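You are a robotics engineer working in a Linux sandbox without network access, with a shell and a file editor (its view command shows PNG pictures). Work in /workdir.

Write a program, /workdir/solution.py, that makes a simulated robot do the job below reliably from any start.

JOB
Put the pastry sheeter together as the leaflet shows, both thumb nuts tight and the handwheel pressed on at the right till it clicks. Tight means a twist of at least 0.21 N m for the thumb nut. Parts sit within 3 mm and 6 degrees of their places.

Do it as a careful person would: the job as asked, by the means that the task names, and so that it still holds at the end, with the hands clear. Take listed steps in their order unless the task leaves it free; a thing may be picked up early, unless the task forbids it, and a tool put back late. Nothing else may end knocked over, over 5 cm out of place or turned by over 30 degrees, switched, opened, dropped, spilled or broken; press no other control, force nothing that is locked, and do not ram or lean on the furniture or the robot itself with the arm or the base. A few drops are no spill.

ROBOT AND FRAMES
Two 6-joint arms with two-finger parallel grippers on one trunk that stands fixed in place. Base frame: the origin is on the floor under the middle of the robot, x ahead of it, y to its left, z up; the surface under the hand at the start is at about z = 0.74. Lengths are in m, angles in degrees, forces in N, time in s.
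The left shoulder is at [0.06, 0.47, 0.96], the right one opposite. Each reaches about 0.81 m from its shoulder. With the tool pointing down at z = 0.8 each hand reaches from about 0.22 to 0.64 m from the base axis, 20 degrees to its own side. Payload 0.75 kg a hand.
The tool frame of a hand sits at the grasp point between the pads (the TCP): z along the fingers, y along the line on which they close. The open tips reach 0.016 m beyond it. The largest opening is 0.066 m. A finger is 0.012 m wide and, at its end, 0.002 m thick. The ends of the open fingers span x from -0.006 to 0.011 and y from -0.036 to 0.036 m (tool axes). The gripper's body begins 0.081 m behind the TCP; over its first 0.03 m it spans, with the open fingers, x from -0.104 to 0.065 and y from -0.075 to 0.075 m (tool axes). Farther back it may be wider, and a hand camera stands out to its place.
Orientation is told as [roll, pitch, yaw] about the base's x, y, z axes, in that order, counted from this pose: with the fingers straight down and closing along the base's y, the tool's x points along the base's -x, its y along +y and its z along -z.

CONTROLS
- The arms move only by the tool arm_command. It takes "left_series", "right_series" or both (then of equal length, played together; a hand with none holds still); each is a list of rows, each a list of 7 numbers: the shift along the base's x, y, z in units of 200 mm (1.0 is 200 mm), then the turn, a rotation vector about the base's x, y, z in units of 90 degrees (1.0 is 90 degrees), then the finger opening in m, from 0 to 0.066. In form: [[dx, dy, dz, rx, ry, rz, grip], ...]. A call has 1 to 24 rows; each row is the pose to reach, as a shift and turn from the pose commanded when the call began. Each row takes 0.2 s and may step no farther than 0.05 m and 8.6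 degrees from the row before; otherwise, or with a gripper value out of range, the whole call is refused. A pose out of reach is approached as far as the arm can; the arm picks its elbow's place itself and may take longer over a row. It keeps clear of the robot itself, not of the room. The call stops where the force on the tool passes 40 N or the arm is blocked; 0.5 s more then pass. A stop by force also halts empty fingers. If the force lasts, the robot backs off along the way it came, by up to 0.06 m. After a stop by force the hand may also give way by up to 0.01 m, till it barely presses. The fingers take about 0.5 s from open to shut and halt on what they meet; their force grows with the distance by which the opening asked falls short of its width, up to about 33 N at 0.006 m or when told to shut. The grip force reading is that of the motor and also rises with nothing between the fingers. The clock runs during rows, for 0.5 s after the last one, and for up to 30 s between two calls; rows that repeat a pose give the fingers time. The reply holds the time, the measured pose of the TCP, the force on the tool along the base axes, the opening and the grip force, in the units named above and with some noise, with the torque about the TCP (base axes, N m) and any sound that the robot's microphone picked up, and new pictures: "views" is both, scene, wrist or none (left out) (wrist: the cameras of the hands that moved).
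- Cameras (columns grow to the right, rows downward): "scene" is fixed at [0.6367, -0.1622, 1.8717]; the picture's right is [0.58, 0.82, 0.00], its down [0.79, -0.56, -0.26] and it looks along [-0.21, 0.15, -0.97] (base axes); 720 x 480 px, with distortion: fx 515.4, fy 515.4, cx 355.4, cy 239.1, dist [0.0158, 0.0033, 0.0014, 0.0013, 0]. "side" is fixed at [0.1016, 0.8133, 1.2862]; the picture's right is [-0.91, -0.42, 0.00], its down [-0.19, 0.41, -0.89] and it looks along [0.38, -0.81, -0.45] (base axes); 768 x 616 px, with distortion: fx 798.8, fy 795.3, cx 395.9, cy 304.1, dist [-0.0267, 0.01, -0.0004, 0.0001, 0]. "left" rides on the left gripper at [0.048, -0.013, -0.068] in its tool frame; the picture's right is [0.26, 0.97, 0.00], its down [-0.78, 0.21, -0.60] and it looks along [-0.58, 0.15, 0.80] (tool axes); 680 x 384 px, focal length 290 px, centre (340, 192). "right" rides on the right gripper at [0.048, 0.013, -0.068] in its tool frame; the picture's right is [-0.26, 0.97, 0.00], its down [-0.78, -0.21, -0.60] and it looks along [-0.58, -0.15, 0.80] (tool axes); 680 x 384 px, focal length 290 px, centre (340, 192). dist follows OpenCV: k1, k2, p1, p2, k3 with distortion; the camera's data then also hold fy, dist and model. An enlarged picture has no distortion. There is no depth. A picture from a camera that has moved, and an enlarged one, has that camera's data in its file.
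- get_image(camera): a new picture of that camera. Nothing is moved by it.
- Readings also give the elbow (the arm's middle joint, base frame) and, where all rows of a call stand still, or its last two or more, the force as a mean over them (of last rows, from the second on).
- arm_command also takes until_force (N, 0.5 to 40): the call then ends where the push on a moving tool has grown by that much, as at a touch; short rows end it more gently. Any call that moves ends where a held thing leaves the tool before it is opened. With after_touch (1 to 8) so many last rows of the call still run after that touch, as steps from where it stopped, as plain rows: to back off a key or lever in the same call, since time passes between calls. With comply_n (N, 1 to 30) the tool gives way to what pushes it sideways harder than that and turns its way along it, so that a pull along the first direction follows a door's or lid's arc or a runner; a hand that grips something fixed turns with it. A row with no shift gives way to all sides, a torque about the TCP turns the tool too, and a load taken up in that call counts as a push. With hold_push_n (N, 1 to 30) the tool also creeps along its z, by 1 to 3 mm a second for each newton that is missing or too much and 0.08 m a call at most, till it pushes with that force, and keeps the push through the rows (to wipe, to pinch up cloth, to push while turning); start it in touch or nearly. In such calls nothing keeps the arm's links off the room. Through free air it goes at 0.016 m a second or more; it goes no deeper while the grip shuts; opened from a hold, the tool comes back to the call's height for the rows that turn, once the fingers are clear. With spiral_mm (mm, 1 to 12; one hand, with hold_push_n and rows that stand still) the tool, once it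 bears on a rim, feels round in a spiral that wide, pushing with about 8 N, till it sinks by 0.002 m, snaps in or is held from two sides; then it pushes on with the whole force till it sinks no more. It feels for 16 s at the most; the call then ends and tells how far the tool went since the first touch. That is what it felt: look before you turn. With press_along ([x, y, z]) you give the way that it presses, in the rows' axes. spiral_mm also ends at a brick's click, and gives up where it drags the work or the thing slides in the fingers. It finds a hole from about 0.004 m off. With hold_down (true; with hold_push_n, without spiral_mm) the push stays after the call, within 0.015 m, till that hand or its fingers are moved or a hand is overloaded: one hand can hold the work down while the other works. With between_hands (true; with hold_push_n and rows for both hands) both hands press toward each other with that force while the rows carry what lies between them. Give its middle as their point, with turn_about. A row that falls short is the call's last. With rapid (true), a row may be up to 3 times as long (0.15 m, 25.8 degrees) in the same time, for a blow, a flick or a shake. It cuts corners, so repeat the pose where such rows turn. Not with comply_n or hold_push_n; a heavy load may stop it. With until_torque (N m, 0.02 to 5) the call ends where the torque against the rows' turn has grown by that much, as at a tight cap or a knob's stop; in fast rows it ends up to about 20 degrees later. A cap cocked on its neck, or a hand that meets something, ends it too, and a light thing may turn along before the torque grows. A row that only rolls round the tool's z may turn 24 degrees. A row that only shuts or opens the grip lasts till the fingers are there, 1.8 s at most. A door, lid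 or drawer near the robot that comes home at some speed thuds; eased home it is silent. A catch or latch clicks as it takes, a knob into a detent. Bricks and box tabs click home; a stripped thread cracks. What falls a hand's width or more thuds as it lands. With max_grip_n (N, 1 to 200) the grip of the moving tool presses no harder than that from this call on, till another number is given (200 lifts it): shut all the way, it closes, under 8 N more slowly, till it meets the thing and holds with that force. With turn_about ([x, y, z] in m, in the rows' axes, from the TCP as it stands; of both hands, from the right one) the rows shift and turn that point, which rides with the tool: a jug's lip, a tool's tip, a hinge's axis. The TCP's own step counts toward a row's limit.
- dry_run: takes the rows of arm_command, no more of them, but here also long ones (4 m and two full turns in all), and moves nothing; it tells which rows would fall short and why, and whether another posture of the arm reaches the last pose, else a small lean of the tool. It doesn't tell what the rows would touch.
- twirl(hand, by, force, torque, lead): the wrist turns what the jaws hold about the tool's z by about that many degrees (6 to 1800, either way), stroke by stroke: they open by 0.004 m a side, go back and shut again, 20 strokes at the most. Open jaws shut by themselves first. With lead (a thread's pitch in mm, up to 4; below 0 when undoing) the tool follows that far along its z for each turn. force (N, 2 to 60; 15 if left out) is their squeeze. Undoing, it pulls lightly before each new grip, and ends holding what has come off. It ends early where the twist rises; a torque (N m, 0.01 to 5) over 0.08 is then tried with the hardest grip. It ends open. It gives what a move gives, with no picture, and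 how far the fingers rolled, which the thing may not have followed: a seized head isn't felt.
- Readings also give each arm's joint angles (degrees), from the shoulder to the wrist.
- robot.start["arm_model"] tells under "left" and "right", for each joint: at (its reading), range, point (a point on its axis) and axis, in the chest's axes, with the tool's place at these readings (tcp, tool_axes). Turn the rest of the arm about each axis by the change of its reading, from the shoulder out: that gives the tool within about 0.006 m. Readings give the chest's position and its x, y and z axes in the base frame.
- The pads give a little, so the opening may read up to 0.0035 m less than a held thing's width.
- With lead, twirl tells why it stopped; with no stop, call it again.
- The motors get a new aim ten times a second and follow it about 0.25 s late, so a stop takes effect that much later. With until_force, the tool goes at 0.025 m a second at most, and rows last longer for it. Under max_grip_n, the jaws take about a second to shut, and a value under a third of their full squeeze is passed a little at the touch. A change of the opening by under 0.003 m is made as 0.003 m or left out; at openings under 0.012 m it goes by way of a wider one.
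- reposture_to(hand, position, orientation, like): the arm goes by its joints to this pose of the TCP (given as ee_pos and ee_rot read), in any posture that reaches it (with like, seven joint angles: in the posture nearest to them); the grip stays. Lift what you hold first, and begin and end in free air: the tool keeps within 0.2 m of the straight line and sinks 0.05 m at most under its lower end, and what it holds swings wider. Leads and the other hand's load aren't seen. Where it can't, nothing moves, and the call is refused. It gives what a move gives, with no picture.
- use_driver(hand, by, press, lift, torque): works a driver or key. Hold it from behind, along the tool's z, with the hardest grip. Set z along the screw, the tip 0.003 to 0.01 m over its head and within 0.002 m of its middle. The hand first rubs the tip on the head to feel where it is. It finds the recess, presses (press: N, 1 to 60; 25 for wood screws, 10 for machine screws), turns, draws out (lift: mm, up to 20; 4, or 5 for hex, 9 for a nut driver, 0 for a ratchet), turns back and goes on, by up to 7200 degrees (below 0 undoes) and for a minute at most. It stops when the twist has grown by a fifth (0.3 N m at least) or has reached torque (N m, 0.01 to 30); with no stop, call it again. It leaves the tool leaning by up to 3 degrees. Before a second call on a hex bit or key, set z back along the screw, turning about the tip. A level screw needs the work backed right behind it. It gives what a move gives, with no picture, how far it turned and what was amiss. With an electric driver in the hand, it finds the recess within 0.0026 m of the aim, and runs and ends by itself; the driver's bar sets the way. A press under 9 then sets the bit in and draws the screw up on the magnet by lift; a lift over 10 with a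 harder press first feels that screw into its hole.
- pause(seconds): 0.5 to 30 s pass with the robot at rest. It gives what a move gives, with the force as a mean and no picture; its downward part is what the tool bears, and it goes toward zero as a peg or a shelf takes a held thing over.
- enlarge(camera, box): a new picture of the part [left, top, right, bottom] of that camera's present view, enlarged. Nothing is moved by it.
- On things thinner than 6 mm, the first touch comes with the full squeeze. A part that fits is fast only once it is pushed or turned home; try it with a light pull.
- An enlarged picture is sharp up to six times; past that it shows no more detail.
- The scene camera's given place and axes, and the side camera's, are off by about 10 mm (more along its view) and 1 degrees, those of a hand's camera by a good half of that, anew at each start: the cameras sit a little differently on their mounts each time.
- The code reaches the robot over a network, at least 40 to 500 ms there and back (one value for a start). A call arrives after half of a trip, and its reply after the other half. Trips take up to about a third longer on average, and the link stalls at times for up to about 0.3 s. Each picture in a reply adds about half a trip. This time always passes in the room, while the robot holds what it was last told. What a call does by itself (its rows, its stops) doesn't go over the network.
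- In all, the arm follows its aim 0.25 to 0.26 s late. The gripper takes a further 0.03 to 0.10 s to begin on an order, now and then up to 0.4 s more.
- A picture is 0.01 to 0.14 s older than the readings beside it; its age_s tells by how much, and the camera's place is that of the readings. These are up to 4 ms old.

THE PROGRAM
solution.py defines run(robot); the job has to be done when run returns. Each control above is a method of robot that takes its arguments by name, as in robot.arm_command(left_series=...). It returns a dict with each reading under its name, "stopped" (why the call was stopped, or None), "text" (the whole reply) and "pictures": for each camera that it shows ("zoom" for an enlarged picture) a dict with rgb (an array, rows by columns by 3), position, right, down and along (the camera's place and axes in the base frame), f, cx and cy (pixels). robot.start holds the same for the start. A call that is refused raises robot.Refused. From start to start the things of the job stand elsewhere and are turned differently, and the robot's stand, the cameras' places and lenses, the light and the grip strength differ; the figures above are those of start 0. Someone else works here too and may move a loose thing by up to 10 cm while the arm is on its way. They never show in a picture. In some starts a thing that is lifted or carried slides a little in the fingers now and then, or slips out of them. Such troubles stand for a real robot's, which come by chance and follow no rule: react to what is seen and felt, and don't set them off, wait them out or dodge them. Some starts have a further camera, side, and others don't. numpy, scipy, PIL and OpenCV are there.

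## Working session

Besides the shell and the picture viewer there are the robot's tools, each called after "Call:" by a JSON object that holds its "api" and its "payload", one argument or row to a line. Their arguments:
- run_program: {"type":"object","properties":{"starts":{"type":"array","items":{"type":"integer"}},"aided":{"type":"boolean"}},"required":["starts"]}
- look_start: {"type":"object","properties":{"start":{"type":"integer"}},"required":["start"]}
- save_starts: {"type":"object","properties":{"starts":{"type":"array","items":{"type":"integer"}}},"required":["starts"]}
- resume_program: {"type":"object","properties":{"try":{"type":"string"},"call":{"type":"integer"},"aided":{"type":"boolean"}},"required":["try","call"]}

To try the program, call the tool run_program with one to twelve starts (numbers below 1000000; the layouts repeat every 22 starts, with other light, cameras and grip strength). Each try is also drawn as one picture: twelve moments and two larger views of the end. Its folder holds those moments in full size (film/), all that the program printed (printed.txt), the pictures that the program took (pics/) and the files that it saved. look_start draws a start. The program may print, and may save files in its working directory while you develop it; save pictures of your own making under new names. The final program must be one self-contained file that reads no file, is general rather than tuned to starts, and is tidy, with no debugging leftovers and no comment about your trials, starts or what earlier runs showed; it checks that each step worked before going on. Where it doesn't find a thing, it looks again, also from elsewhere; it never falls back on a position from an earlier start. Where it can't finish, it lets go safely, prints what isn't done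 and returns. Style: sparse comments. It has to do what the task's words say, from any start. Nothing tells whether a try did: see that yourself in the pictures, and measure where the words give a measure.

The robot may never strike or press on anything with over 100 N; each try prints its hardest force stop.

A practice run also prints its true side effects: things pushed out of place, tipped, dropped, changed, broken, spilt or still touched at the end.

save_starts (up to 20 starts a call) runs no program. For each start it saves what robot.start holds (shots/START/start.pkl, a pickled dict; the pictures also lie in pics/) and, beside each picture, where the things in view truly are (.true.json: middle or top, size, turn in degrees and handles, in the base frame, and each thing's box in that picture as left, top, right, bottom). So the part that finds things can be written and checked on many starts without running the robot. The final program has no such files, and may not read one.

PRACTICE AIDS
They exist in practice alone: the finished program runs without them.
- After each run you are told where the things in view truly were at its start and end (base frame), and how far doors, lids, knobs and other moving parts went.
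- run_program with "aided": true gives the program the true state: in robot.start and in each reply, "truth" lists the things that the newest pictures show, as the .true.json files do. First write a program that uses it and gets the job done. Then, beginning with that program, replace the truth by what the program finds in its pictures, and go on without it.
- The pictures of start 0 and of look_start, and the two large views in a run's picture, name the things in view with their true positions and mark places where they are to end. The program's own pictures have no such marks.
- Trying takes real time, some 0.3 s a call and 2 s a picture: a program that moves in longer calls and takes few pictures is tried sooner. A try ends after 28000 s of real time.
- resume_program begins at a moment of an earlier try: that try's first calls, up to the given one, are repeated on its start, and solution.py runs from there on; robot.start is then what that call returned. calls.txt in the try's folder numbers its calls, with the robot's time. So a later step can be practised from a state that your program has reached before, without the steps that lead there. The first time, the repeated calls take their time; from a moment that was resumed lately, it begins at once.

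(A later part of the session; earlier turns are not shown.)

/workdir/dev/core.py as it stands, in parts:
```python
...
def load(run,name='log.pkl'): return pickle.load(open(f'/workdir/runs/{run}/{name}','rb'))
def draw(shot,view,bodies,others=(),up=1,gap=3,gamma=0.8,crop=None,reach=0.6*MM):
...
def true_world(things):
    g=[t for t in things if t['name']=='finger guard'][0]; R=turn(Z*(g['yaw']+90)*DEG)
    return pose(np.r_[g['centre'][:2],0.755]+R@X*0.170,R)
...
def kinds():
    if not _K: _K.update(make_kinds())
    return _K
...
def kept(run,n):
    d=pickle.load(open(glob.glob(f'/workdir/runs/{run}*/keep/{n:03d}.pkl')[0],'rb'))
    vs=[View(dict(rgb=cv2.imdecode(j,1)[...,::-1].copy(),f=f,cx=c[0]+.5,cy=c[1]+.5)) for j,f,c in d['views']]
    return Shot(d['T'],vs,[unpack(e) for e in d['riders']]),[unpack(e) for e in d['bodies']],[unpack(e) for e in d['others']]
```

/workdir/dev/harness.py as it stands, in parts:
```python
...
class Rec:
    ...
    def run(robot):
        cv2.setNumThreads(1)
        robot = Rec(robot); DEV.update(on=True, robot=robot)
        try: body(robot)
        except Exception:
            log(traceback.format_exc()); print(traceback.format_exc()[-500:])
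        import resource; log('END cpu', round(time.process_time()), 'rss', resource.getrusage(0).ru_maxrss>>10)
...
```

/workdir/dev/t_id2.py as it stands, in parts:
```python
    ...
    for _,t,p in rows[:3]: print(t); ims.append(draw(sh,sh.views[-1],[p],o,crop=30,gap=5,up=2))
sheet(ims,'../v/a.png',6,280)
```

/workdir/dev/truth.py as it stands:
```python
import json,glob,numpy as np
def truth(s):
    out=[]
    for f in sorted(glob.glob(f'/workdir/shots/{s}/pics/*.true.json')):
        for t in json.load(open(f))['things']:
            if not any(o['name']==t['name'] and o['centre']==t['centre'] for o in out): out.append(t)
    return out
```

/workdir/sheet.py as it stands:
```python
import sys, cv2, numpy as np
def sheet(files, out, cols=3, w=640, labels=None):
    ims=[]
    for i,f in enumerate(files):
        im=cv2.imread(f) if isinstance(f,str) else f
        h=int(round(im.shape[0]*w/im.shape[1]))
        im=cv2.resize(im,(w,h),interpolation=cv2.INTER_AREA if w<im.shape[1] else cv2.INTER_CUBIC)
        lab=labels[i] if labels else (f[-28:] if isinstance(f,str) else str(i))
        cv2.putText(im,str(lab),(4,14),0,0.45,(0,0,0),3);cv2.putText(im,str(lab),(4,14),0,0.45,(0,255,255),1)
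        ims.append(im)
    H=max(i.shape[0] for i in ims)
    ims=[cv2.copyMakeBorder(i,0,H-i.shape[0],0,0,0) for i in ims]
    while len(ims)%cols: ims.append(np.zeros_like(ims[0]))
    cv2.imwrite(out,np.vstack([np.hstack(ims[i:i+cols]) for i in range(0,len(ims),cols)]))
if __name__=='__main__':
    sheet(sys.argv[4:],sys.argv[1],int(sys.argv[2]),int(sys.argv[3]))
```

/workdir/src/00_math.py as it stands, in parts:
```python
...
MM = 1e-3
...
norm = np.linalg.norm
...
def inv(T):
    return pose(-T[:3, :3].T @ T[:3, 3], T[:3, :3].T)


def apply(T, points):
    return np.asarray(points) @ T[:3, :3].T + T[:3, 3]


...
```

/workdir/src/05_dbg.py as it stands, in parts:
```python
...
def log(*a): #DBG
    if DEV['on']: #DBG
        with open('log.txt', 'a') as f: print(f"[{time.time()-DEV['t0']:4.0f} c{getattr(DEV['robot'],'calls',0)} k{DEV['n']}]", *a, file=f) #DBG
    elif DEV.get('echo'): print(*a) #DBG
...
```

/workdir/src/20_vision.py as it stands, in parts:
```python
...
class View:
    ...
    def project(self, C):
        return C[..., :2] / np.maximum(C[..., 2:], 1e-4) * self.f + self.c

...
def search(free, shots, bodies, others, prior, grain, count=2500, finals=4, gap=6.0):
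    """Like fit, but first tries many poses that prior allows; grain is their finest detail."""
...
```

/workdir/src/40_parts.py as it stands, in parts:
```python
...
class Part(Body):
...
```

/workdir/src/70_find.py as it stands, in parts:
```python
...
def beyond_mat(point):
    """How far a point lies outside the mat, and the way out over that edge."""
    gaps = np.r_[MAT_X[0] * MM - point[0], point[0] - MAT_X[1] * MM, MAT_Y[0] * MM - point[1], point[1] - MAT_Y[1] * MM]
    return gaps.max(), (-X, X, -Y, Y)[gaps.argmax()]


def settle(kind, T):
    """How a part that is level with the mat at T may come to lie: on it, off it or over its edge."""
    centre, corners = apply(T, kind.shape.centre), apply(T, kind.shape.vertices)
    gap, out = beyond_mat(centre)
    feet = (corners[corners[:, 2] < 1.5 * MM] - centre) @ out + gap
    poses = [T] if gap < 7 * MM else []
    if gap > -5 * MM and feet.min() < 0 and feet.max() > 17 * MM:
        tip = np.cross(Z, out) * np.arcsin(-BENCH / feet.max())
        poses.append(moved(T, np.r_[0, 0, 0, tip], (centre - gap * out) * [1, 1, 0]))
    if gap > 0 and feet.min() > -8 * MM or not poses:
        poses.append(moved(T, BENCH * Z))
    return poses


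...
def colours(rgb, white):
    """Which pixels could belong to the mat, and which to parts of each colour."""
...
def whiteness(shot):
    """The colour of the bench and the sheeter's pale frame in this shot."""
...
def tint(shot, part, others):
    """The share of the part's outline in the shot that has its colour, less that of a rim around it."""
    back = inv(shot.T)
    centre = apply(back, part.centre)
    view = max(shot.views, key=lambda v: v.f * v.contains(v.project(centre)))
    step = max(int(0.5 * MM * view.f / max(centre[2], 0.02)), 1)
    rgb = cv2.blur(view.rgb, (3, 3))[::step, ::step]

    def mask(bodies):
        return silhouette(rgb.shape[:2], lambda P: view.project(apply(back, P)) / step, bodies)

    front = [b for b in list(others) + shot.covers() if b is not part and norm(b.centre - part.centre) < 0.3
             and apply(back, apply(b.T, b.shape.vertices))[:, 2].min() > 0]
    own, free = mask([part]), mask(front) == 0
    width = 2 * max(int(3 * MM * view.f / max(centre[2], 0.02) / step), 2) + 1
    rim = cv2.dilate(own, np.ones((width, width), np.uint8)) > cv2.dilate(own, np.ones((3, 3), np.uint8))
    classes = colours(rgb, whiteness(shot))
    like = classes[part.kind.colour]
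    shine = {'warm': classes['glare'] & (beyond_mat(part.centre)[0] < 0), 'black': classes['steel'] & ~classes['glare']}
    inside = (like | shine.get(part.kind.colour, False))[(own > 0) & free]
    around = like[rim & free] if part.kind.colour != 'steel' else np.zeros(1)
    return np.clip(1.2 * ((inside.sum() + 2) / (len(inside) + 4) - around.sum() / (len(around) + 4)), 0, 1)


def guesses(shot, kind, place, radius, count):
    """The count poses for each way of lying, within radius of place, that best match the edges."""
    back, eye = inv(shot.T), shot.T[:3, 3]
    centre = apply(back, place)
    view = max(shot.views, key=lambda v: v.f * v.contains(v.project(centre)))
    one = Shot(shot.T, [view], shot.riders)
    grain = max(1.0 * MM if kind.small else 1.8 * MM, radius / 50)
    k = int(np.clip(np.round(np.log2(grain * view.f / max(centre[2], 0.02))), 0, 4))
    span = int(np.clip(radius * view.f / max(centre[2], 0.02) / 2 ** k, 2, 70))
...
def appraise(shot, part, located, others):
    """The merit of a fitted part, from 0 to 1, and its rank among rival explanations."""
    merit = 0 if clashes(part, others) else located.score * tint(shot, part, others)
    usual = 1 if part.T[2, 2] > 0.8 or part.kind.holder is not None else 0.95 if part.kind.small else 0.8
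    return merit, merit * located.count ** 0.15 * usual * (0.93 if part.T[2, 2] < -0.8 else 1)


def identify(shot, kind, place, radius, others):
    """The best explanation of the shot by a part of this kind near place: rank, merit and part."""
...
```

Call:
{"api": "run_program", "payload": {
  "starts": [2,3,4,5,7,9,14,17]
}}

```text
start 2: the program ran to its end; ended at 117 s after 62 calls; force stops 0; side effects: none; picture: runs/014_start2/film.png
truly, at the start (base frame, m): flour pan middle [0.439, -0.445, 0.763], turned 84.0 degrees; lower bearing middle [0.396, 0.395, 0.768], turned -2.0 degrees; lower bearing middle [0.49, 0.422, 0.753], turned -12.0 degrees; gap block middle [0.36, 0.244, 0.775], turned 97.0 degrees; gap block middle [0.326, 0.173, 0.775], turned 170.0 degrees; top block middle [0.333, 0.307, 0.768], turned -14.0 degrees; top block middle [0.348, 0.098, 0.768], turned 53.0 degrees; steel roller middle [0.543, 0.252, 0.777], turned -2.0 degrees; wooden roller middle [0.623, 0.257, 0.777], turned -2.0 degrees; dough table middle [0.52, -0.37, 0.766], turned 89.0 degrees; dough table middle [0.637, -0.41, 0.76], turned -88.0 degrees; finger guard middle [0.352, -0.021, 0.777], turned -92.0 degrees; bridge plate middle [0.459, 0.264, 0.777], turned -92.0 degrees; thumb nut middle [0.304, -0.328, 0.764], turned -116.0 degrees; thumb nut middle [0.301, -0.467, 0.749], turned 131.0 degrees; handwheel middle [0.365, -0.221, 0.793], turned -2.0 degrees
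truly, at the end (base frame, m): flour pan middle [0.439, -0.445, 0.763], turned 84.0 degrees; lower bearing middle [0.396, 0.395, 0.768], turned -2.0 degrees; lower bearing middle [0.49, 0.422, 0.753], turned -12.0 degrees; gap block middle [0.36, 0.244, 0.775], turned 97.0 degrees; gap block middle [0.326, 0.173, 0.775], turned 170.0 degrees; top block middle [0.333, 0.307, 0.768], turned -14.0 degrees; top block middle [0.348, 0.098, 0.768], turned 53.0 degrees; steel roller middle [0.543, 0.252, 0.777], turned -2.0 degrees; wooden roller middle [0.623, 0.257, 0.777], turned -2.0 degrees; dough table middle [0.52, -0.37, 0.766], turned 89.0 degrees; dough table middle [0.637, -0.41, 0.76], turned -88.0 degrees; finger guard middle [0.352, -0.021, 0.777], turned -92.0 degrees; bridge plate middle [0.459, 0.264, 0.777], turned -92.0 degrees; thumb nut middle [0.304, -0.328, 0.764], turned -116.0 degrees; thumb nut middle [0.301, -0.467, 0.749], turned 131.0 degrees; handwheel middle [0.365, -0.221, 0.793], turned -2.0 degrees
missing []

start 3: the program ran to its end; ended at 131 s after 69 calls; force stops 0; side effects: none; picture: runs/014_start3/film.png
truly, at the start (base frame, m): flour pan middle [0.376, -0.429, 0.763], turned -98.0 degrees; lower bearing middle [0.44, 0.055, 0.768], turned -121.0 degrees; lower bearing middle [0.37, 0.138, 0.768], turned -1.0 degrees; gap block middle [0.307, -0.019, 0.775], turned 143.0 degrees; gap block middle [0.381, 0.383, 0.757], turned -1.0 degrees; top block middle [0.478, 0.366, 0.757], turned -14.0 degrees; top block middle [0.357, 0.037, 0.768], turned -98.0 degrees; steel roller middle [0.545, 0.165, 0.777], turned -8.0 degrees; wooden roller middle [0.626, 0.163, 0.777], turned -8.0 degrees;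 dough table middle [0.459, -0.41, 0.766], turned -98.0 degrees; dough table middle [0.579, -0.457, 0.766], turned 41.0 degrees; finger guard middle [0.33, -0.09, 0.777], turned -98.0 degrees; bridge plate middle [0.463, 0.185, 0.777], turned -98.0 degrees; thumb nut middle [0.275, -0.42, 0.764], turned -73.0 degrees; thumb nut middle [0.361, -0.544, 0.749], turned -147.0 degrees; handwheel middle [0.326, -0.29, 0.793], turned -8.0 degrees
truly, at the end (base frame, m): flour pan middle [0.376, -0.429, 0.763], turned -98.0 degrees; lower bearing middle [0.44, 0.055, 0.768], turned -121.0 degrees; lower bearing middle [0.37, 0.138, 0.768], turned -1.0 degrees; gap block middle [0.307, -0.019, 0.775], turned 143.0 degrees; gap block middle [0.381, 0.383, 0.757], turned -1.0 degrees; top block middle [0.478, 0.366, 0.757], turned -14.0 degrees; top block middle [0.357, 0.037, 0.768], turned -98.0 degrees; steel roller middle [0.545, 0.165, 0.777], turned -8.0 degrees; wooden roller middle [0.626, 0.163, 0.777], turned -8.0 degrees; dough table middle [0.459, -0.41, 0.766], turned -98.0 degrees; dough table middle [0.579, -0.457, 0.766], turned 41.0 degrees; finger guard middle [0.33, -0.09, 0.777], turned -98.0 degrees; bridge plate middle [0.463, 0.185, 0.777], turned -98.0 degrees; thumb nut middle [0.275, -0.42, 0.764], turned -73.0 degrees; thumb nut middle [0.361, -0.544, 0.749], turned -147.0 degrees; handwheel middle [0.326, -0.29, 0.793], turned -8.0 degrees
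missing []

start 4: the program ran to its end; ended at 131 s after 64 calls; force stops 0; side effects: none; picture: runs/014_start4/film.png
truly, at the start (base frame, m): flour pan middle [0.425, -0.469, 0.763], turned -82.0 degrees; lower bearing middle [0.275, 0.265, 0.768], turned -55.0 degrees; lower bearing middle [0.367, 0.319, 0.75], turned 44.0 degrees; gap block middle [0.235, 0.207, 0.775], turned 168.0 degrees; gap block middle [0.363, 0.015, 0.775], turned 75.0 degrees; top block middle [0.27, 0.028, 0.768], turned -82.0 degrees; top block middle [0.257, -0.036, 0.768], turned -6.0 degrees; steel roller middle [0.424, 0.149, 0.777], turned 8.0 degrees; wooden roller middle [0.501, 0.169, 0.777], turned 8.0 degrees; dough table middle [0.499, -0.428, 0.766], turned -82.0 degrees; dough table middle [0.588, -0.415, 0.766], turned -82.0 degrees; finger guard middle [0.287, -0.156, 0.777], turned -82.0 degrees; bridge plate middle [0.339, 0.145, 0.777], turned -82.0 degrees; thumb nut middle [0.315, -0.471, 0.764], turned 127.0 degrees; thumb nut middle [0.307, -0.531, 0.764], turned -61.0 degrees; handwheel middle [0.338, -0.349, 0.793], turned 8.0 degrees
truly, at the end (base frame, m): flour pan middle [0.425, -0.469, 0.763], turned -82.0 degrees; lower bearing middle [0.275, 0.265, 0.768], turned -55.0 degrees; lower bearing middle [0.367, 0.319, 0.75], turned 44.0 degrees; gap block middle [0.235, 0.207, 0.775], turned 168.0 degrees; gap block middle [0.363, 0.015, 0.775], turned 75.0 degrees; top block middle [0.27, 0.028, 0.768], turned -82.0 degrees; top block middle [0.257, -0.036, 0.768], turned -6.0 degrees; steel roller middle [0.424, 0.149, 0.777], turned 8.0 degrees; wooden roller middle [0.501, 0.169, 0.777], turned 8.0 degrees; dough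 table middle [0.499, -0.428, 0.766], turned -82.0 degrees; dough table middle [0.588, -0.415, 0.766], turned -82.0 degrees; finger guard middle [0.287, -0.156, 0.777], turned -82.0 degrees; bridge plate middle [0.339, 0.145, 0.777], turned -82.0 degrees; thumb nut middle [0.315, -0.471, 0.764], turned 127.0 degrees; thumb nut middle [0.307, -0.531, 0.764], turned -61.0 degrees; handwheel middle [0.338, -0.349, 0.793], turned 8.0 degrees
missing ['handwheel']

start 5: the program ran to its end; ended at 124 s after 64 calls; force stops 0; side effects: none; picture: runs/014_start5/film.png
truly, at the start (base frame, m): flour pan middle [0.437, -0.337, 0.763], turned -83.0 degrees; lower bearing middle [0.306, 0.211, 0.768], turned 102.0 degrees; lower bearing middle [0.328, 0.431, 0.76], turned 171.0 degrees; gap block middle [0.239, 0.205, 0.775], turned 119.0 degrees; gap block middle [0.226, 0.296, 0.775], turned -142.0 degrees; top block middle [0.305, 0.154, 0.768], turned 62.0 degrees; top block middle [0.287, 0.36, 0.768], turned -77.0 degrees; steel roller middle [0.446, 0.281, 0.777], turned 7.0 degrees; wooden roller middle [0.525, 0.3, 0.777], turned 7.0 degrees; dough table middle [0.512, -0.297, 0.766], turned -83.0 degrees; dough table middle [0.663, -0.318, 0.765], turned -148.0 degrees; finger guard middle [0.305, -0.021, 0.777], turned -83.0 degrees; bridge plate middle [0.362, 0.279, 0.777], turned -83.0 degrees; thumb nut middle [0.354, -0.317, 0.764], turned -83.0 degrees; thumb nut middle [0.356, -0.44, 0.764], turned -87.0 degrees; handwheel middle [0.353, -0.215, 0.793], turned 7.0 degrees
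truly, at the end (base frame, m): flour pan middle [0.437, -0.337, 0.763], turned -83.0 degrees; lower bearing middle [0.306, 0.211, 0.768], turned 102.0 degrees; lower bearing middle [0.328, 0.431, 0.76], turned 171.0 degrees; gap block middle [0.239, 0.205, 0.775], turned 119.0 degrees; gap block middle [0.226, 0.296, 0.775], turned -142.0 degrees; top block middle [0.305, 0.154, 0.768], turned 62.0 degrees; top block middle [0.287, 0.36, 0.768], turned -77.0 degrees; steel roller middle [0.446, 0.281, 0.777], turned 7.0 degrees; wooden roller middle [0.525, 0.3, 0.777], turned 7.0 degrees; dough table middle [0.512, -0.297, 0.766], turned -83.0 degrees; dough table middle [0.663, -0.318, 0.765], turned -148.0 degrees; finger guard middle [0.305, -0.021, 0.777], turned -83.0 degrees; bridge plate middle [0.362, 0.279, 0.777], turned -83.0 degrees; thumb nut middle [0.354, -0.317, 0.764], turned -83.0 degrees; thumb nut middle [0.356, -0.44, 0.764], turned -87.0 degrees; handwheel middle [0.353, -0.215, 0.793], turned 7.0 degrees
missing ['lower bearing', 'handwheel']

start 7: the program ran to its end; ended at 140 s after 59 calls; force stops 0; side effects: none; picture: runs/014_start7/film.png
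truly, at the start (base frame, m): flour pan middle [0.375, -0.377, 0.763], turned -88.0 degrees; lower bearing middle [0.339, 0.1, 0.768], turned -59.0 degrees; lower bearing middle [0.287, 0.327, 0.768], turned 3.0 degrees; gap block middle [0.373, 0.437, 0.757], turned -149.0 degrees; gap block middle [0.228, 0.211, 0.775], turned -24.0 degrees; top block middle [0.264, 0.079, 0.768], turned -94.0 degrees; top block middle [0.444, 0.089, 0.768], turned 128.0 degrees; steel roller middle [0.445, 0.237, 0.777], turned 2.0 degrees; wooden roller middle [0.525, 0.248, 0.777], turned 2.0 degrees; dough table middle [0.46, -0.366, 0.766], turned 93.0 degrees; dough table middle [0.607, -0.397, 0.765], turned -151.0 degrees; finger guard middle [0.275, -0.05, 0.777], turned -88.0 degrees; bridge plate middle [0.361, 0.242, 0.777], turned -88.0 degrees; thumb nut middle [0.252, -0.339, 0.764], turned 165.0 degrees; thumb nut middle [0.275, -0.414, 0.764], turned 38.0 degrees; handwheel middle [0.303, -0.248, 0.793], turned 2.0 degrees
truly, at the end (base frame, m): flour pan middle [0.375, -0.377, 0.763], turned -88.0 degrees; lower bearing middle [0.339, 0.1, 0.768], turned -59.0 degrees; lower bearing middle [0.287, 0.327, 0.768], turned 3.0 degrees; gap block middle [0.373, 0.437, 0.757], turned -149.0 degrees; gap block middle [0.228, 0.211, 0.775], turned -24.0 degrees; top block middle [0.264, 0.079, 0.768], turned -94.0 degrees; top block middle [0.444, 0.089, 0.768], turned 128.0 degrees; steel roller middle [0.445, 0.237, 0.777], turned 2.0 degrees; wooden roller middle [0.525, 0.248, 0.777], turned 2.0 degrees; dough table middle [0.46, -0.366, 0.766], turned 93.0 degrees; dough table middle [0.607, -0.397, 0.765], turned -151.0 degrees; finger guard middle [0.275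, -0.05, 0.777], turned -88.0 degrees; bridge plate middle [0.361, 0.242, 0.777], turned -88.0 degrees; thumb nut middle [0.252, -0.339, 0.764], turned 165.0 degrees; thumb nut middle [0.275, -0.414, 0.764], turned 38.0 degrees; handwheel middle [0.303, -0.248, 0.793], turned 2.0 degrees
missing []

start 9: the program ran to its end; ended at 128 s after 59 calls; force stops 0; side effects: none; picture: runs/014_start9/film.png
truly, at the start (base frame, m): flour pan middle [0.454, -0.321, 0.763], turned -87.0 degrees; lower bearing middle [0.365, 0.174, 0.768], turned -61.0 degrees; lower bearing middle [0.441, 0.474, 0.75], turned 149.0 degrees; gap block middle [0.333, 0.404, 0.775], turned 108.0 degrees; gap block middle [0.441, 0.164, 0.775], turned -4.0 degrees; top block middle [0.506, 0.153, 0.768], turned 61.0 degrees; top block middle [0.367, 0.295, 0.768], turned 156.0 degrees; steel roller middle [0.511, 0.295, 0.777], turned 3.0 degrees; wooden roller middle [0.591, 0.308, 0.777], turned 3.0 degrees; dough table middle [0.533, -0.286, 0.766], turned -87.0 degrees; dough table middle [0.689, -0.348, 0.764], turned 6.0 degrees; finger guard middle [0.347, 0.004, 0.777], turned -87.0 degrees; bridge plate middle [0.427, 0.299, 0.777], turned -87.0 degrees; thumb nut middle [0.467, -0.205, 0.764], turned -104.0 degrees; thumb nut middle [0.335, -0.301, 0.764], turned -124.0 degrees; handwheel middle [0.38, -0.193, 0.793], turned 3.0 degrees
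truly, at the end (base frame, m): flour pan middle [0.454, -0.321, 0.763], turned -87.0 degrees; lower bearing middle [0.365, 0.174, 0.768], turned -61.0 degrees; lower bearing middle [0.441, 0.474, 0.75], turned 149.0 degrees; gap block middle [0.333, 0.404, 0.775], turned 108.0 degrees; gap block middle [0.441, 0.164, 0.775], turned -4.0 degrees; top block middle [0.506, 0.153, 0.768], turned 61.0 degrees; top block middle [0.367, 0.295, 0.768], turned 156.0 degrees; steel roller middle [0.511, 0.295, 0.777], turned 3.0 degrees; wooden roller middle [0.591, 0.308, 0.777], turned 3.0 degrees; dough table middle [0.533, -0.286, 0.766], turned -87.0 degrees; dough table middle [0.689, -0.348, 0.764], turned 6.0 degrees; finger guard middle [0.347, 0.004, 0.777], turned -87.0 degrees; bridge plate middle [0.427, 0.299, 0.777], turned -87.0 degrees; thumb nut middle [0.467, -0.205, 0.764], turned -104.0 degrees; thumb nut middle [0.335, -0.301, 0.764], turned -124.0 degrees; handwheel middle [0.38, -0.193, 0.793], turned 3.0 degrees
missing []

start 14: the program ran to its end; ended at 139 s after 67 calls; force stops 0; side effects: none; picture: runs/014_start14/film.png
truly, at the start (base frame, m): flour pan middle [0.316, -0.557, 0.763], turned 72.0 degrees; lower bearing middle [0.396, 0.2, 0.768], turned 135.0 degrees; lower bearing middle [0.467, -0.04, 0.768], turned 142.0 degrees; gap block middle [0.424, -0.022, 0.775], turned 75.0 degrees; gap block middle [0.586, 0.197, 0.775], turned 86.0 degrees; top block middle [0.365, 0.078, 0.768], turned 88.0 degrees; top block middle [0.469, 0.268, 0.757], turned 173.0 degrees; steel roller middle [0.567, 0.061, 0.777], turned -14.0 degrees; wooden roller middle [0.647, 0.051, 0.777], turned -14.0 degrees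; dough table middle [0.462, -0.432, 0.766], turned -111.0 degrees; dough table middle [0.512, -0.603, 0.766], turned 80.0 degrees; finger guard middle [0.327, -0.17, 0.777], turned -104.0 degrees; bridge plate middle [0.487, 0.089, 0.777], turned -104.0 degrees; thumb nut middle [0.256, -0.52, 0.764], turned 16.0 degrees; thumb nut middle [0.186, -0.63, 0.749], turned -134.0 degrees; handwheel middle [0.302, -0.369, 0.793], turned -13.0 degrees
truly, at the end (base frame, m): flour pan middle [0.316, -0.557, 0.763], turned 72.0 degrees; lower bearing middle [0.396, 0.2, 0.768], turned 135.0 degrees; lower bearing middle [0.467, -0.04, 0.768], turned 142.0 degrees; gap block middle [0.424, -0.022, 0.775], turned 75.0 degrees; gap block middle [0.586, 0.197, 0.775], turned 86.0 degrees; top block middle [0.365, 0.078, 0.768], turned 88.0 degrees; top block middle [0.469, 0.268, 0.757], turned 173.0 degrees; steel roller middle [0.567, 0.061, 0.777], turned -14.0 degrees; wooden roller middle [0.647, 0.051, 0.777], turned -14.0 degrees; dough table middle [0.462, -0.432, 0.766], turned -111.0 degrees; dough table middle [0.512, -0.603, 0.766], turned 80.0 degrees; finger guard middle [0.327, -0.17, 0.777], turned -104.0 degrees; bridge plate middle [0.487, 0.089, 0.777], turned -104.0 degrees; thumb nut middle [0.256, -0.52, 0.764], turned 16.0 degrees; thumb nut middle [0.186, -0.63, 0.749], turned -134.0 degrees; handwheel middle [0.302, -0.369, 0.793], turned -13.0 degrees
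missing ['thumb nut']

start 17: the program ran to its end; ended at 122 s after 58 calls; force stops 0; side effects: none; picture: runs/014_start17/film.png
truly, at the start (base frame, m): flour pan middle [0.347, -0.325, 0.763], turned 96.0 degrees; lower bearing middle [0.357, 0.459, 0.75], turned 40.0 degrees; lower bearing middle [0.464, 0.129, 0.768], turned 103.0 degrees; gap block middle [0.356, 0.249, 0.775], turned -141.0 degrees; gap block middle [0.287, 0.031, 0.775], turned 25.0 degrees; top block middle [0.312, 0.175, 0.768], turned -41.0 degrees; top block middle [0.336, -0.104, 0.768], turned -74.0 degrees; steel roller middle [0.538, 0.245, 0.777], turned -9.0 degrees; wooden roller middle [0.619, 0.241, 0.777], turned -9.0 degrees; dough table middle [0.436, -0.327, 0.766], turned -99.0 degrees; dough table middle [0.525, -0.342, 0.766], turned -99.0 degrees; finger guard middle [0.316, -0.004, 0.777], turned -99.0 degrees; bridge plate middle [0.456, 0.267, 0.777], turned -99.0 degrees; thumb nut middle [0.249, -0.311, 0.764], turned 84.0 degrees; thumb nut middle [0.286, -0.45, 0.755], turned -26.0 degrees; handwheel middle [0.306, -0.203, 0.793], turned -9.0 degrees
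truly, at the end (base frame, m): flour pan middle [0.347, -0.325, 0.763], turned 96.0 degrees; lower bearing middle [0.357, 0.459, 0.75], turned 40.0 degrees; lower bearing middle [0.464, 0.129, 0.768], turned 103.0 degrees; gap block middle [0.356, 0.249, 0.775], turned -141.0 degrees; gap block middle [0.287, 0.031, 0.775], turned 25.0 degrees; top block middle [0.312, 0.175, 0.768], turned -41.0 degrees; top block middle [0.336, -0.104, 0.768], turned -74.0 degrees; steel roller middle [0.538, 0.245, 0.777], turned -9.0 degrees; wooden roller middle [0.619, 0.241, 0.777], turned -9.0 degrees; dough table middle [0.436, -0.327, 0.766], turned -99.0 degrees; dough table middle [0.525, -0.342, 0.766], turned -99.0 degrees; finger guard middle [0.316, -0.004, 0.777], turned -99.0 degrees; bridge plate middle [0.456, 0.267, 0.777], turned -99.0 degrees; thumb nut middle [0.249, -0.311, 0.764], turned 84.0 degrees; thumb nut middle [0.286, -0.45, 0.755], turned -26.0 degrees; handwheel middle [0.306, -0.203, 0.793], turned -9.0 degrees
missing []
```

```bash
cd /workdir/dev && sort -n /tmp/mem.txt | tail -1; cat > ev_found.py <<'EOF'
from core import *
K=kinds()
for d in sorted(glob.glob(f'../runs/{sys.argv[1]}_start*')):
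    s=int(d.split('start')[-1]); F=pickle.load(open(d+'/found.pkl','rb')); tr=truth(s); W=true_world(tr); out=[]
    for t in tr:
        c=apply(inv(W),t['centre']); P=[Part(K[n],T) for n,T in F['parts'] if n==t['name']]
        p=min(P,key=lambda p:norm(p.centre-c)) if P else None
        if p is None or norm(p.centre-c)>0.03: out.append(f"MISS {t['name']} {(c/MM).round()} tilt {t['tilt']}"); continue
        tilt=np.degrees(np.arccos(p.T[2,2])); e=(p.centre-c)/MM
        if (norm(e[:2])>7 or abs(e[2])>3 or abs(tilt-t['tilt'])>10) and p.kind.holder is None: out.append(f"{t['name']} {(c/MM).round()} err {e.round()} tilt {tilt:.0f}/{t['tilt']}")
    print(s,'; '.join(out), open(d+'/log.txt').read().split('END')[-1].strip())
EOF
OMP_NUM_THREADS=1 python3 ev_found.py 014; cd ..; grep -h sight runs/014*/log.txt | awk '{for(i=1;i<=NF;i++) if($i=="score") print $(i+1)}' | sort -n | head -5 | tr '\n' ' '; grep -h -E "confirm" runs/014*/log.txt | cut -c16-60 | sort | awk '{printf "%s | ", $0}' | sed 's/confirm//g; s/p=[^|]*//g; s/k1[0-9]\]//g'; echo; grep -h -E "examine" runs/014_start{5,14,4}/log.txt | cut -c1-170 | grep -E "0\.[0-4]|wheel"
```

```text
1587
14 MISS thumb nut [-196. -480.   -6.] tilt 180 cpu 28 rss 243
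17  cpu 28 rss 245
2 MISS top block [-200.  327.   13.] tilt 0; dough table [ 128. -379.    5.] err [0. 3. 6.] tilt 1/16 cpu 30 rss 232
3 thumb nut [ -76. -445.   -6.] err [-4. 12. 15.] tilt 1/0 cpu 30 rss 238
4 MISS handwheel [-146. -198.   38.] tilt 90 cpu 31 rss 227
5 MISS lower bearing [-92. 446.   5.] tilt 47; MISS handwheel [-146. -198.   38.] tilt 90 cpu 34 rss 226
7 dough table [ 150. -358.   10.] err [ 1.  4. -6.] tilt 12/12 cpu 27 rss 246
9  cpu 27 rss 229
0.54 0.55 0.56 0.58 0.59   bridge plate 0.70 0.70 n 201 |   bridge plate 0.71 0.71 n 191 |   bridge plate 0.81 0.73 n 172 |   bridge plate 0.82 0.64 n 99 |   bridge plate 0.82 0.82 n 79 |   bridge plate 0.83 0.69 n 94 |   bridge plate 0.85 0.85 n 102 |   bridge plate 0.85 0.85 n 112 |   finger guard 0.79 0.79 n 156 |   finger guard 0.87 0.87 n 195 |   finger guard 0.87 0.87 n 215 |   finger guard 0.88 0.88 n 187 |   finger guard 0.88 0.88 n 230 |   finger guard 0.90 0.90 n 152 |   finger guard 0.90 0.90 n 203 |   finger guard 0.92 0.92 n 192 |   handwheel 0.46 0.30 n 74 |   handwheel 0.46 0.36 n 88 |   handwheel 0.53 0.47 n 94 |   handwheel 0.62 0.53 n 185 |   handwheel 0.68 0.56 n 218 |   handwheel 0.70 0.66 n 260 |   handwheel 0.71 0.71 n 282 |   handwheel 0.77 0.77 n 295 |   steel roller 0.39 0.39 n 69 |   steel roller 0.41 0.41 n 83 |   steel roller 0.51 0.49 n 70 |   steel roller 0.54 0.54 n 171 |   steel roller 0.56 0.52 n 87 |   steel roller 0.61 0.57 n 173 |   steel roller 0.62 0.57 n 185 |   steel roller 0.65 0.59 n 186 |   wooden roller 0.44 0.44 n 74 |   wooden roller 0.55 0.55 n 73 |   wooden roller 0.56 0.56 n 67 |   wooden roller 0.60 0.58 n 79 |   wooden roller 0.60 0.60 n 81 |   wooden roller 0.63 0.63 n 127 |   wooden roller 0.67 0.63 n 147 |   wooden roller 0.67 0.65 n 132 | 
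[ 124 c48 k21]  examine scene [   2. -282.    8.] [('handwheel', 0.11)] p=[  -8.  -352.6   20.2] r=[ -32.8 -117.9 -121.3]
[ 127 c49 k22]  examine scene [   0. -338.    8.] [('handwheel', 0.12)] p=[  -7.3 -353.1   17.6] r=[-52.7 -56.8  79.8]
[ 129 c50 k23]  examine scene [ -80. -318.    8.] [('handwheel', 0.08)] p=[ -72.4 -291.3   17.6] r=[-66.3  34.7 -47.7]
[ 132 c51 k24]  examine scene [ -78. -374.    8.] [('handwheel', 0.08)] p=[ -86.6 -374.7   20.2] r=[ -18.3 -114.6 -114.9]
[ 134 c52 k25]  examine scene [   0. -226.    8.] [('handwheel', 0.11)] p=[  -7.  -264.    17.5] r=[-60.4 -42.6  61.9]
[ 136 c53 k26]  examine scene [   0. -292.    8.] [('dough table', 0.63)] p=[   0.1 -299.6   -0.5] r=[-0.   0.1 -0. ]
[ 138 c54 k27]  examine scene [ 106. -360.    8.] [('dough table', 0.72)] p=[ 143.1 -340.5   -0.1] r=[ 13.2   7.6 113.7]
[ 140 c55 k28]  examine scene [ -80. -312.    8.] [('flour pan', 0.82)] p=[ -79.7 -329.7   -0.2] r=[-0.1 -0.2 -0. ]
[ 143 c56 k29]  examine scene [-210.  238.    8.] [('gap block', 0.7)] p=[-205.8  232.9   -0. ] r=[ 0.1 -0.  21.4]
[ 145 c57 k30]  examine scene [-210.  332.    8.] [('gap block', 0.82)] p=[-206.8  324.9   -0.1] r=[ -0.1  -0.  120.2]
[ 147 c58 k31]  examine scene [-144.  178.    8.] [('top block', 0.55)] p=[-146.8  174.1   -0. ] r=[  0.1  -0.3 144.4]
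[ 148 c59 k32]  examine scene [-136.  386.    8.] [('top block', 0.43)] p=[-137.7  380.2   -0.1] r=[ 0.5 -0.3  5.2]
[ 150 c60 k33]  examine scene [-140.  232.    8.] [('lower bearing', 0.58), ('thumb nut', 0.19)] p=[-138.8  230.    -0.2] r=[ 0.3 -0.2  4.3]
[ 152 c61 k34]  examine scene [-174. -424.    8.] [('lower bearing', 0.19), ('thumb nut', 0.77)] p=[-174.  -421.6   -0.1] r=[0.1 0.4 5.4]
[ 156 c62 k35]  examine scene [-90. 442.   8.] [('lower bearing', 0.39), ('thumb nut', 0.31)] p=[-87.8 444.  -10. ] r=[-22.5  27.9  72.2]
[ 160 c63 k36]  examine scene [-154. -300.    8.] [('lower bearing', 0.2), ('thumb nut', 0.76)] p=[-160.  -299.8   -0. ] r=[-0.   0.2  3.2]
[ 163 c64 k37]  examine scene [-146. -184.    8.] [('lower bearing', 0.18)] p=[-144. -182.    0.] r=[2.9 0.1 2. ]
[ 139 c53 k21]  examine scene [  34. -182.    8.] [('dough table', 0.78)] p=[  23.4 -221.8   -1.2] r=[  0.4   0.2 172.6]
[ 141 c54 k22]  examine scene [ 104. -344.    8.] [('dough table', 0.78)] p=[ 111.1 -375.7   -1.2] r=[ 1.5 -0.2  4. ]
[ 143 c55 k23]  examine scene [ -90. -390.    8.] [('flour pan', 0.88)] p=[ -89.2 -375.9   -0.8] r=[  0.4  -0.9 176. ]
[ 145 c56 k24]  examine scene [-116.  172.    8.] [('gap block', 0.79)] p=[-109.5  166.5   -0.3] r=[ 0.2 -0.1 -1. ]
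[ 152 c59 k27]  examine scene [-190.  254.    8.] [('top block', 0.46)] p=[-190.   249.1   -0. ] r=[ 0.4 -0.1 11.3]
[ 154 c60 k28]  examine scene [-156. -356.    8.] [('lower bearing', 0.21), ('thumb nut', 0.82)] p=[-155.9 -354.4   -0. ] r=[-0.1  0.1  5.9]
[ 157 c61 k29]  examine scene [-62. 164.   8.] [('lower bearing', 0.61), ('thumb nut', 0.3)] p=[-63.6 159.5  -0.2] r=[ 0.  -0.  66.2]
[ 159 c62 k30]  examine scene [-188.  378.    8.] [('lower bearing', 0.6), ('thumb nut', 0.21)] p=[-188.   374.6   -0.1] r=[ 0.4 -0.2 58.3]
[ 161 c63 k31]  examine scene [-190. -474.    8.] [('thumb nut', 0.25)] p=[-197.3 -477.5    3.1] r=[  -1.5 -179.8   -0.3]
[ 162 c64 k32]  examine scene [ 102. -236.    8.] [('thumb nut', 0.04)] p=[  93.  -247.1   14.4] r=[-67.   70.7  67. ]
[ 164 c65 k33]  examine scene [  60. -144.    8.] [('thumb nut', 0.0)] p=[  45.6 -143.7   14.3] r=[ 71.5  67.9 -71.4]
[ 165 c66 k34]  examine scene [  70. -184.    8.] [('thumb nut', 0.02)] p=[  74.2 -177.    14.4] r=[-125.     7.3  122.8]
[ 166 c67 k35]  examine scene [  60. -264.    8.] [('thumb nut', 0.0)] p=[  61.5 -275.9   14.4] r=[-124.6    8.   122.4]
[ 128 c49 k21]  examine scene [  92. -296.    8.] [('handwheel', 0.13)] p=[  82.4 -352.2   20.2] r=[ -13.7 -112.2 -108.7]
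[ 130 c50 k22]  examine scene [   0. -280.    8.] [('handwheel', 0.12)] p=[  -7.8 -270.8   17.5] r=[-51.3 -60.6  85.3]
[ 133 c51 k23]  examine scene [ -80. -338.    8.] [('handwheel', 0.07)] p=[ -72.8 -292.    17.6] r=[-61.4  46.4 -64.3]
[ 135 c52 k24]  examine scene [   2. -336.    8.] [('handwheel', 0.13)] p=[  -7.9 -353.    17.5] r=[-53.1 -57.8  81.5]
[ 137 c53 k25]  examine scene [  94. -352.    8.] [('handwheel', 0.13)] p=[  82.8 -350.2   20. ] r=[ -33.8 -116.6 -118.7]
[ 139 c54 k26]  examine scene [  -2. -282.    8.] [('dough table', 0.63)] p=[  -0.6 -299.3    0.1] r=[-0.8  0.4 -0.3]
[ 141 c55 k27]  examine scene [  90. -298.    8.] [('dough table', 0.69)] p=[  89.1 -299.9   -0.4] r=[ 0.   0.9 -0.1]
[ 143 c56 k28]  examine scene [ -80. -318.    8.] [('flour pan', 0.69)] p=[ -79.9 -329.8   -0.1] r=[-0.2 -0.2  0. ]
[ 144 c57 k29]  examine scene [-68. 160.   8.] [('gap block', 0.72)] p=[-70.2 158.1  -0.1] r=[  0.4  -0.1 156.6]
[ 146 c58 k30]  examine scene [-166.  372.    8.] [('gap block', 0.78)] p=[-168.   367.     0.1] r=[ 0.3  0.4 69.7]
[ 148 c59 k31]  examine scene [-158.  188.    8.] [('top block', 0.49)] p=[-159.9  184.3   -0. ] r=[0.1 0.1 0.2]
[ 150 c60 k32]  examine scene [-178.  126.    8.] [('top block', 0.58)] p=[-181.9  123.3   -0.1] r=[ 0.2  0.4 75. ]
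[ 153 c61 k33]  examine scene [-208. -376.    8.] [('lower bearing', 0.09), ('thumb nut', 0.75)] p=[-206.1 -373.3   -0.1] r=[ 1.   0.5 -5.2]
[ 156 c62 k34]  examine scene [-186. -316.    8.] [('lower bearing', 0.19), ('thumb nut', 0.76)] p=[-189.3 -315.4   -0.1] r=[0.8 0.6 6.7]
[ 160 c63 k35]  examine scene [-120.  420.    8.] [('lower bearing', 0.58)] p=[-120.1  417.9   -0.1] r=[ 0.3  0.1 26.6]
[ 162 c64 k36]  examine scene [-34. 452.   8.] [('lower bearing', 0.67)] p=[-32.2 450.3  -4.8] r=[-83.5  40.7 -39.9]
```

```bash
cd /workdir/dev && grep -h -E "top block" ../runs/014_start2/log.txt | cut -c1-150; grep -h "nut" ../runs/014_start3/log.txt | cut -c1-150;  cat > t_cl.py <<'EOF'
from core import *
PAL={'mat':(120,60,0),'steel':(150,150,150),'black':(0,0,0),'warm':(0,140,255),'green':(0,255,0),'glare':(255,255,255)}
A=[];B=[]
for a in sys.argv[1:]:
    r,n=a.split(':'); sh,b,o=kept(r,int(n)); v=sh.views[-1]; C=apply(inv(sh.T),b[0].centre); u=v.project(C).astype(int); r=int(0.035*v.f/C[2])
    im=draw(sh,v,b,o,gap=7); c=colours(cv2.blur(v.rgb,(3,3)),whiteness(sh)); m=np.zeros(im.shape,np.uint8)
    for k,col in PAL.items(): m[c[k]]=col
    cut=lambda x:cv2.getRectSubPix(x,(2*r,2*r),(float(u[0]),float(u[1])))
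    A.append(cut(im));B.append(cut(m)); print(a,whiteness(sh))
sheet(A+B,'../v/a.png',len(A),230)
EOF
OMP_NUM_THREADS=1 python3 t_cl.py 014_start14:32 014_start14:28 014_start5:33 014_start5:36 014_start4:32 014_start2:27 014_start2:28
```

```text
[ 130 c56 k26]  examine scene [-180.  122.    8.] [('top block', 0.51)] p=[-178.3  118.3    0. ] r=[ -0.2  -0.3 145.3]
[ 132 c57 k27]  examine scene [-172. -440.    8.] [('top block', 0.23)] p=[-184.8 -444.1    5. ] r=[-54.9  90.5 -70.4]
[ 135 c58 k28]  examine scene [-102. -438.    8.] [('top block', 0.45)] p=[-100.5 -455.2   -4.7] r=[-90.2   1.4  -1.3]
[ 153 c66 k31]  examine scene [-182. -336.    8.] [('lower bearing', 0.15), ('thumb nut', 0.72)] p=[-180.3 -332.3    0.2] r=[-0.4  0.4 -3.5]
[ 156 c67 k32]  examine scene [ -80. -438.    8.] [('lower bearing', 0.26), ('thumb nut', 0.65)] p=[ -80.1 -432.9    0.1] r=[-0.6  0.1  0. ]
014_start14:32 [254. 252. 234.]
014_start14:28 [254. 252. 234.]
014_start5:33 [215. 215. 209.]
014_start5:36 [215. 215. 209.]
014_start4:32 [254. 254. 254.]
014_start2:27 [204. 191. 182.]
014_start2:28 [204. 191. 182.]
```

View /workdir/v/a.png

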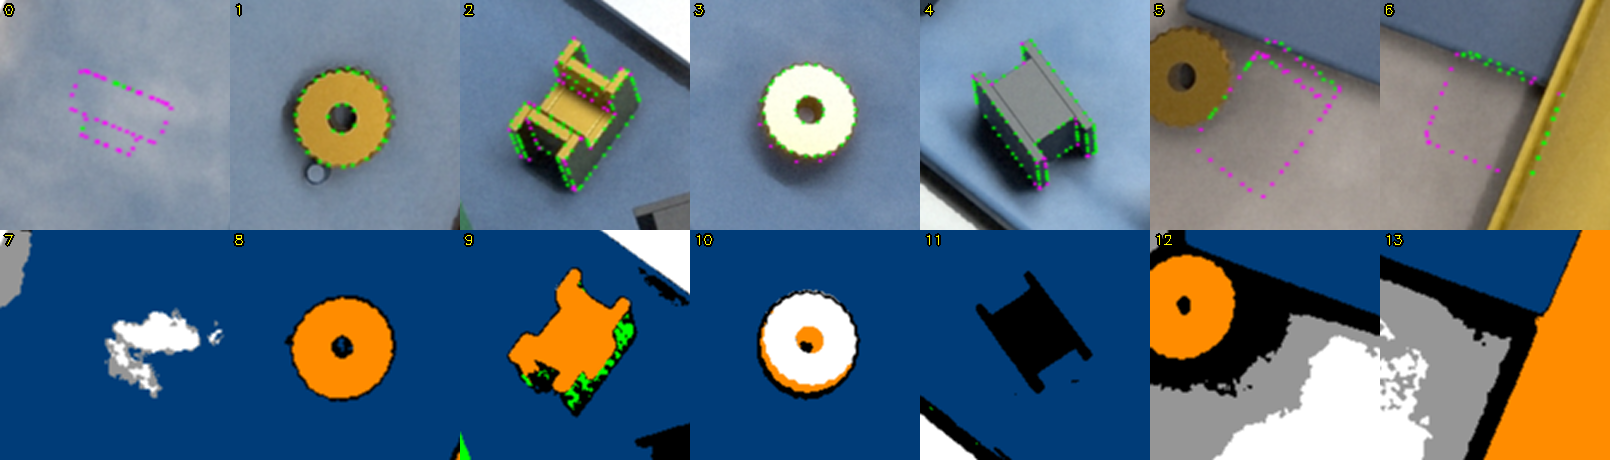

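```bash
cd /workdir && python3 - <<'EOF'
p='/workdir/src/70_find.py'; s=open(p).read()
a=s.index("    classes = colours(rgb, whiteness(shot))\n    like = classes[part.kind.colour]"); b=s.index("def guesses(")
s=s[:a]+'''    inside, around = rgb[(own > 0) & free], rgb[rim & free]
    if min(len(inside), len(around)) < 10:
        return 0.7
    classes = colours(inside, whiteness(shot))
    like = classes[part.kind.colour]
    if part.kind.colour == 'warm' and beyond_mat(part.centre)[0] < 0:
        like = like | classes['glare']
    if part.kind.colour == 'black':
        like = classes['steel'] & ~classes['glare']
    shaded = inside.max(1) < 0.6 * np.percentile(around.max(1), 75)
    share = min((like | shaded).mean(), 3 * like.mean() + (part.kind.colour in ('black', 'steel')))
    if part.kind.colour != 'steel' and like.any():
        usual = np.median(inside[like], axis=0) + 8
        ratio = np.log((around + 8.0) / usual)
        share -= ((np.abs(ratio.mean(1)) < 0.3) & (np.ptp(ratio, axis=1) < 0.14)).mean()
    return np.clip(1.2 * share, 0, 1)


'''+s[b:]
s=s.replace("    if gap > 0 and feet.min() > -8 * MM or not poses:","    if gap > -3 * MM and feet.min() > -14 * MM or not poses:")
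s=s.replace("""    usual = 1 if part.T[2, 2] > 0.8 or part.kind.holder is not None else 0.95 if part.kind.small else 0.8
    return merit, merit * located.count ** 0.15 * usual * (0.93 if part.T[2, 2] < -0.8 else 1)
""","""    usual = 1 if part.T[2, 2] > 0.8 or part.kind.holder is not None else 0.95 if part.kind.small else 0.75
    return merit, merit * located.count ** 0.15 * usual
""")
open(p,'w').write(s)
EOF
cat > dev/reg_scene.py <<'EOF'
from core import *
import re
K=kinds(); bad=[]; good=[]; neg=[]
for d in sorted(glob.glob('../runs/01[34]_start*'))[int(sys.argv[1])::2]:
    s=int(d.split('start')[-1]); tr=truth(s); W=true_world(tr); run=d.split('/')[-1]
    for l in open(d+'/log.txt'):
        m=re.search(r'k(\d+)\]  examine scene \[(.*?)\] (\[.*?\)\])',l)
        if not m: continue
        n=int(m[1]); place=np.array(m[2].split(),float)*MM; ks=[K[a] for a,_ in eval(m[3])]
        if ks[0].holder is not None: continue
        sh,b,o=kept(run+'/',n) if 0 else kept(run[:-0 or None]+'' ,n) if 0 else (lambda f:(globals().__setitem__('_g',glob.glob),kept(run,n))[1])(0)
        rank,merit,p=max((identify(sh,k,place,0.016 if k.small else 0.05,o) for k in ks),key=lambda f:f[0])
        near=[t for t in tr if t['name'] in [k.name for k in ks] and norm((apply(inv(W),t['centre'])-place)[:2])<(0.025 if ks[0].small else 0.07)]
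        if not near: neg.append(round(float(merit),2)); continue
        t=min(near,key=lambda t:norm(apply(inv(W),t['centre'])-place)); c=apply(inv(W),t['centre']); e=(p.centre-c)/MM; tilt=np.degrees(np.arccos(p.T[2,2]))
        good.append(round(float(merit),2))
        if p.name!=t['name'] or norm(e[:2])>7 or abs(e[2])>3 or abs(tilt-t['tilt'])>10 or merit<0.5: print(run,n,t['name'],p.name,f'm {merit:.2f}',e.round(),round(tilt),t['tilt'])
print(sorted(good)[:12],sorted(neg)[-4:])
EOF
sed -i "s|sh,b,o=kept(run+'/',n) if 0.*|sh,b,o=kept(run,n)|" dev/reg_scene.py
sed -i "s|glob.glob(f'/workdir/runs/{run}\*/keep/{n:03d}.pkl')\[0\]|sorted(glob.glob(f'/workdir/runs/{run}*/keep/{n:03d}.pkl'),key=len)[0]|" dev/core.py
cd dev; export OMP_NUM_THREADS=1; python3 reg_scene.py 0 > o1.txt & python3 reg_scene.py 1 > o2.txt; wait; cat o1.txt o2.txt
```

```text
014_start3 32 thumb nut thumb nut m 0.64 [-4. 12. 15.] 1 0
014_start5 35 lower bearing lower bearing m 0.54 [  6.   5. -10.] 46 47
[0.54, 0.59, 0.63, 0.63, 0.64, 0.64, 0.66, 0.67, 0.68, 0.69, 0.7, 0.7] [0.11, 0.45]
014_start14 31 thumb nut thumb nut m 0.39 [-2.  3.  0.] 180 180
014_start2 22 dough table dough table m 0.67 [0. 3. 6.] 1 16
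014_start7 22 dough table dough table m 0.73 [ 1.  4. -6.] 11 12
[0.39, 0.57, 0.63, 0.64, 0.65, 0.67, 0.67, 0.67, 0.68, 0.68, 0.69, 0.7] [0.0, 0.0, 0.14, 0.32]
```

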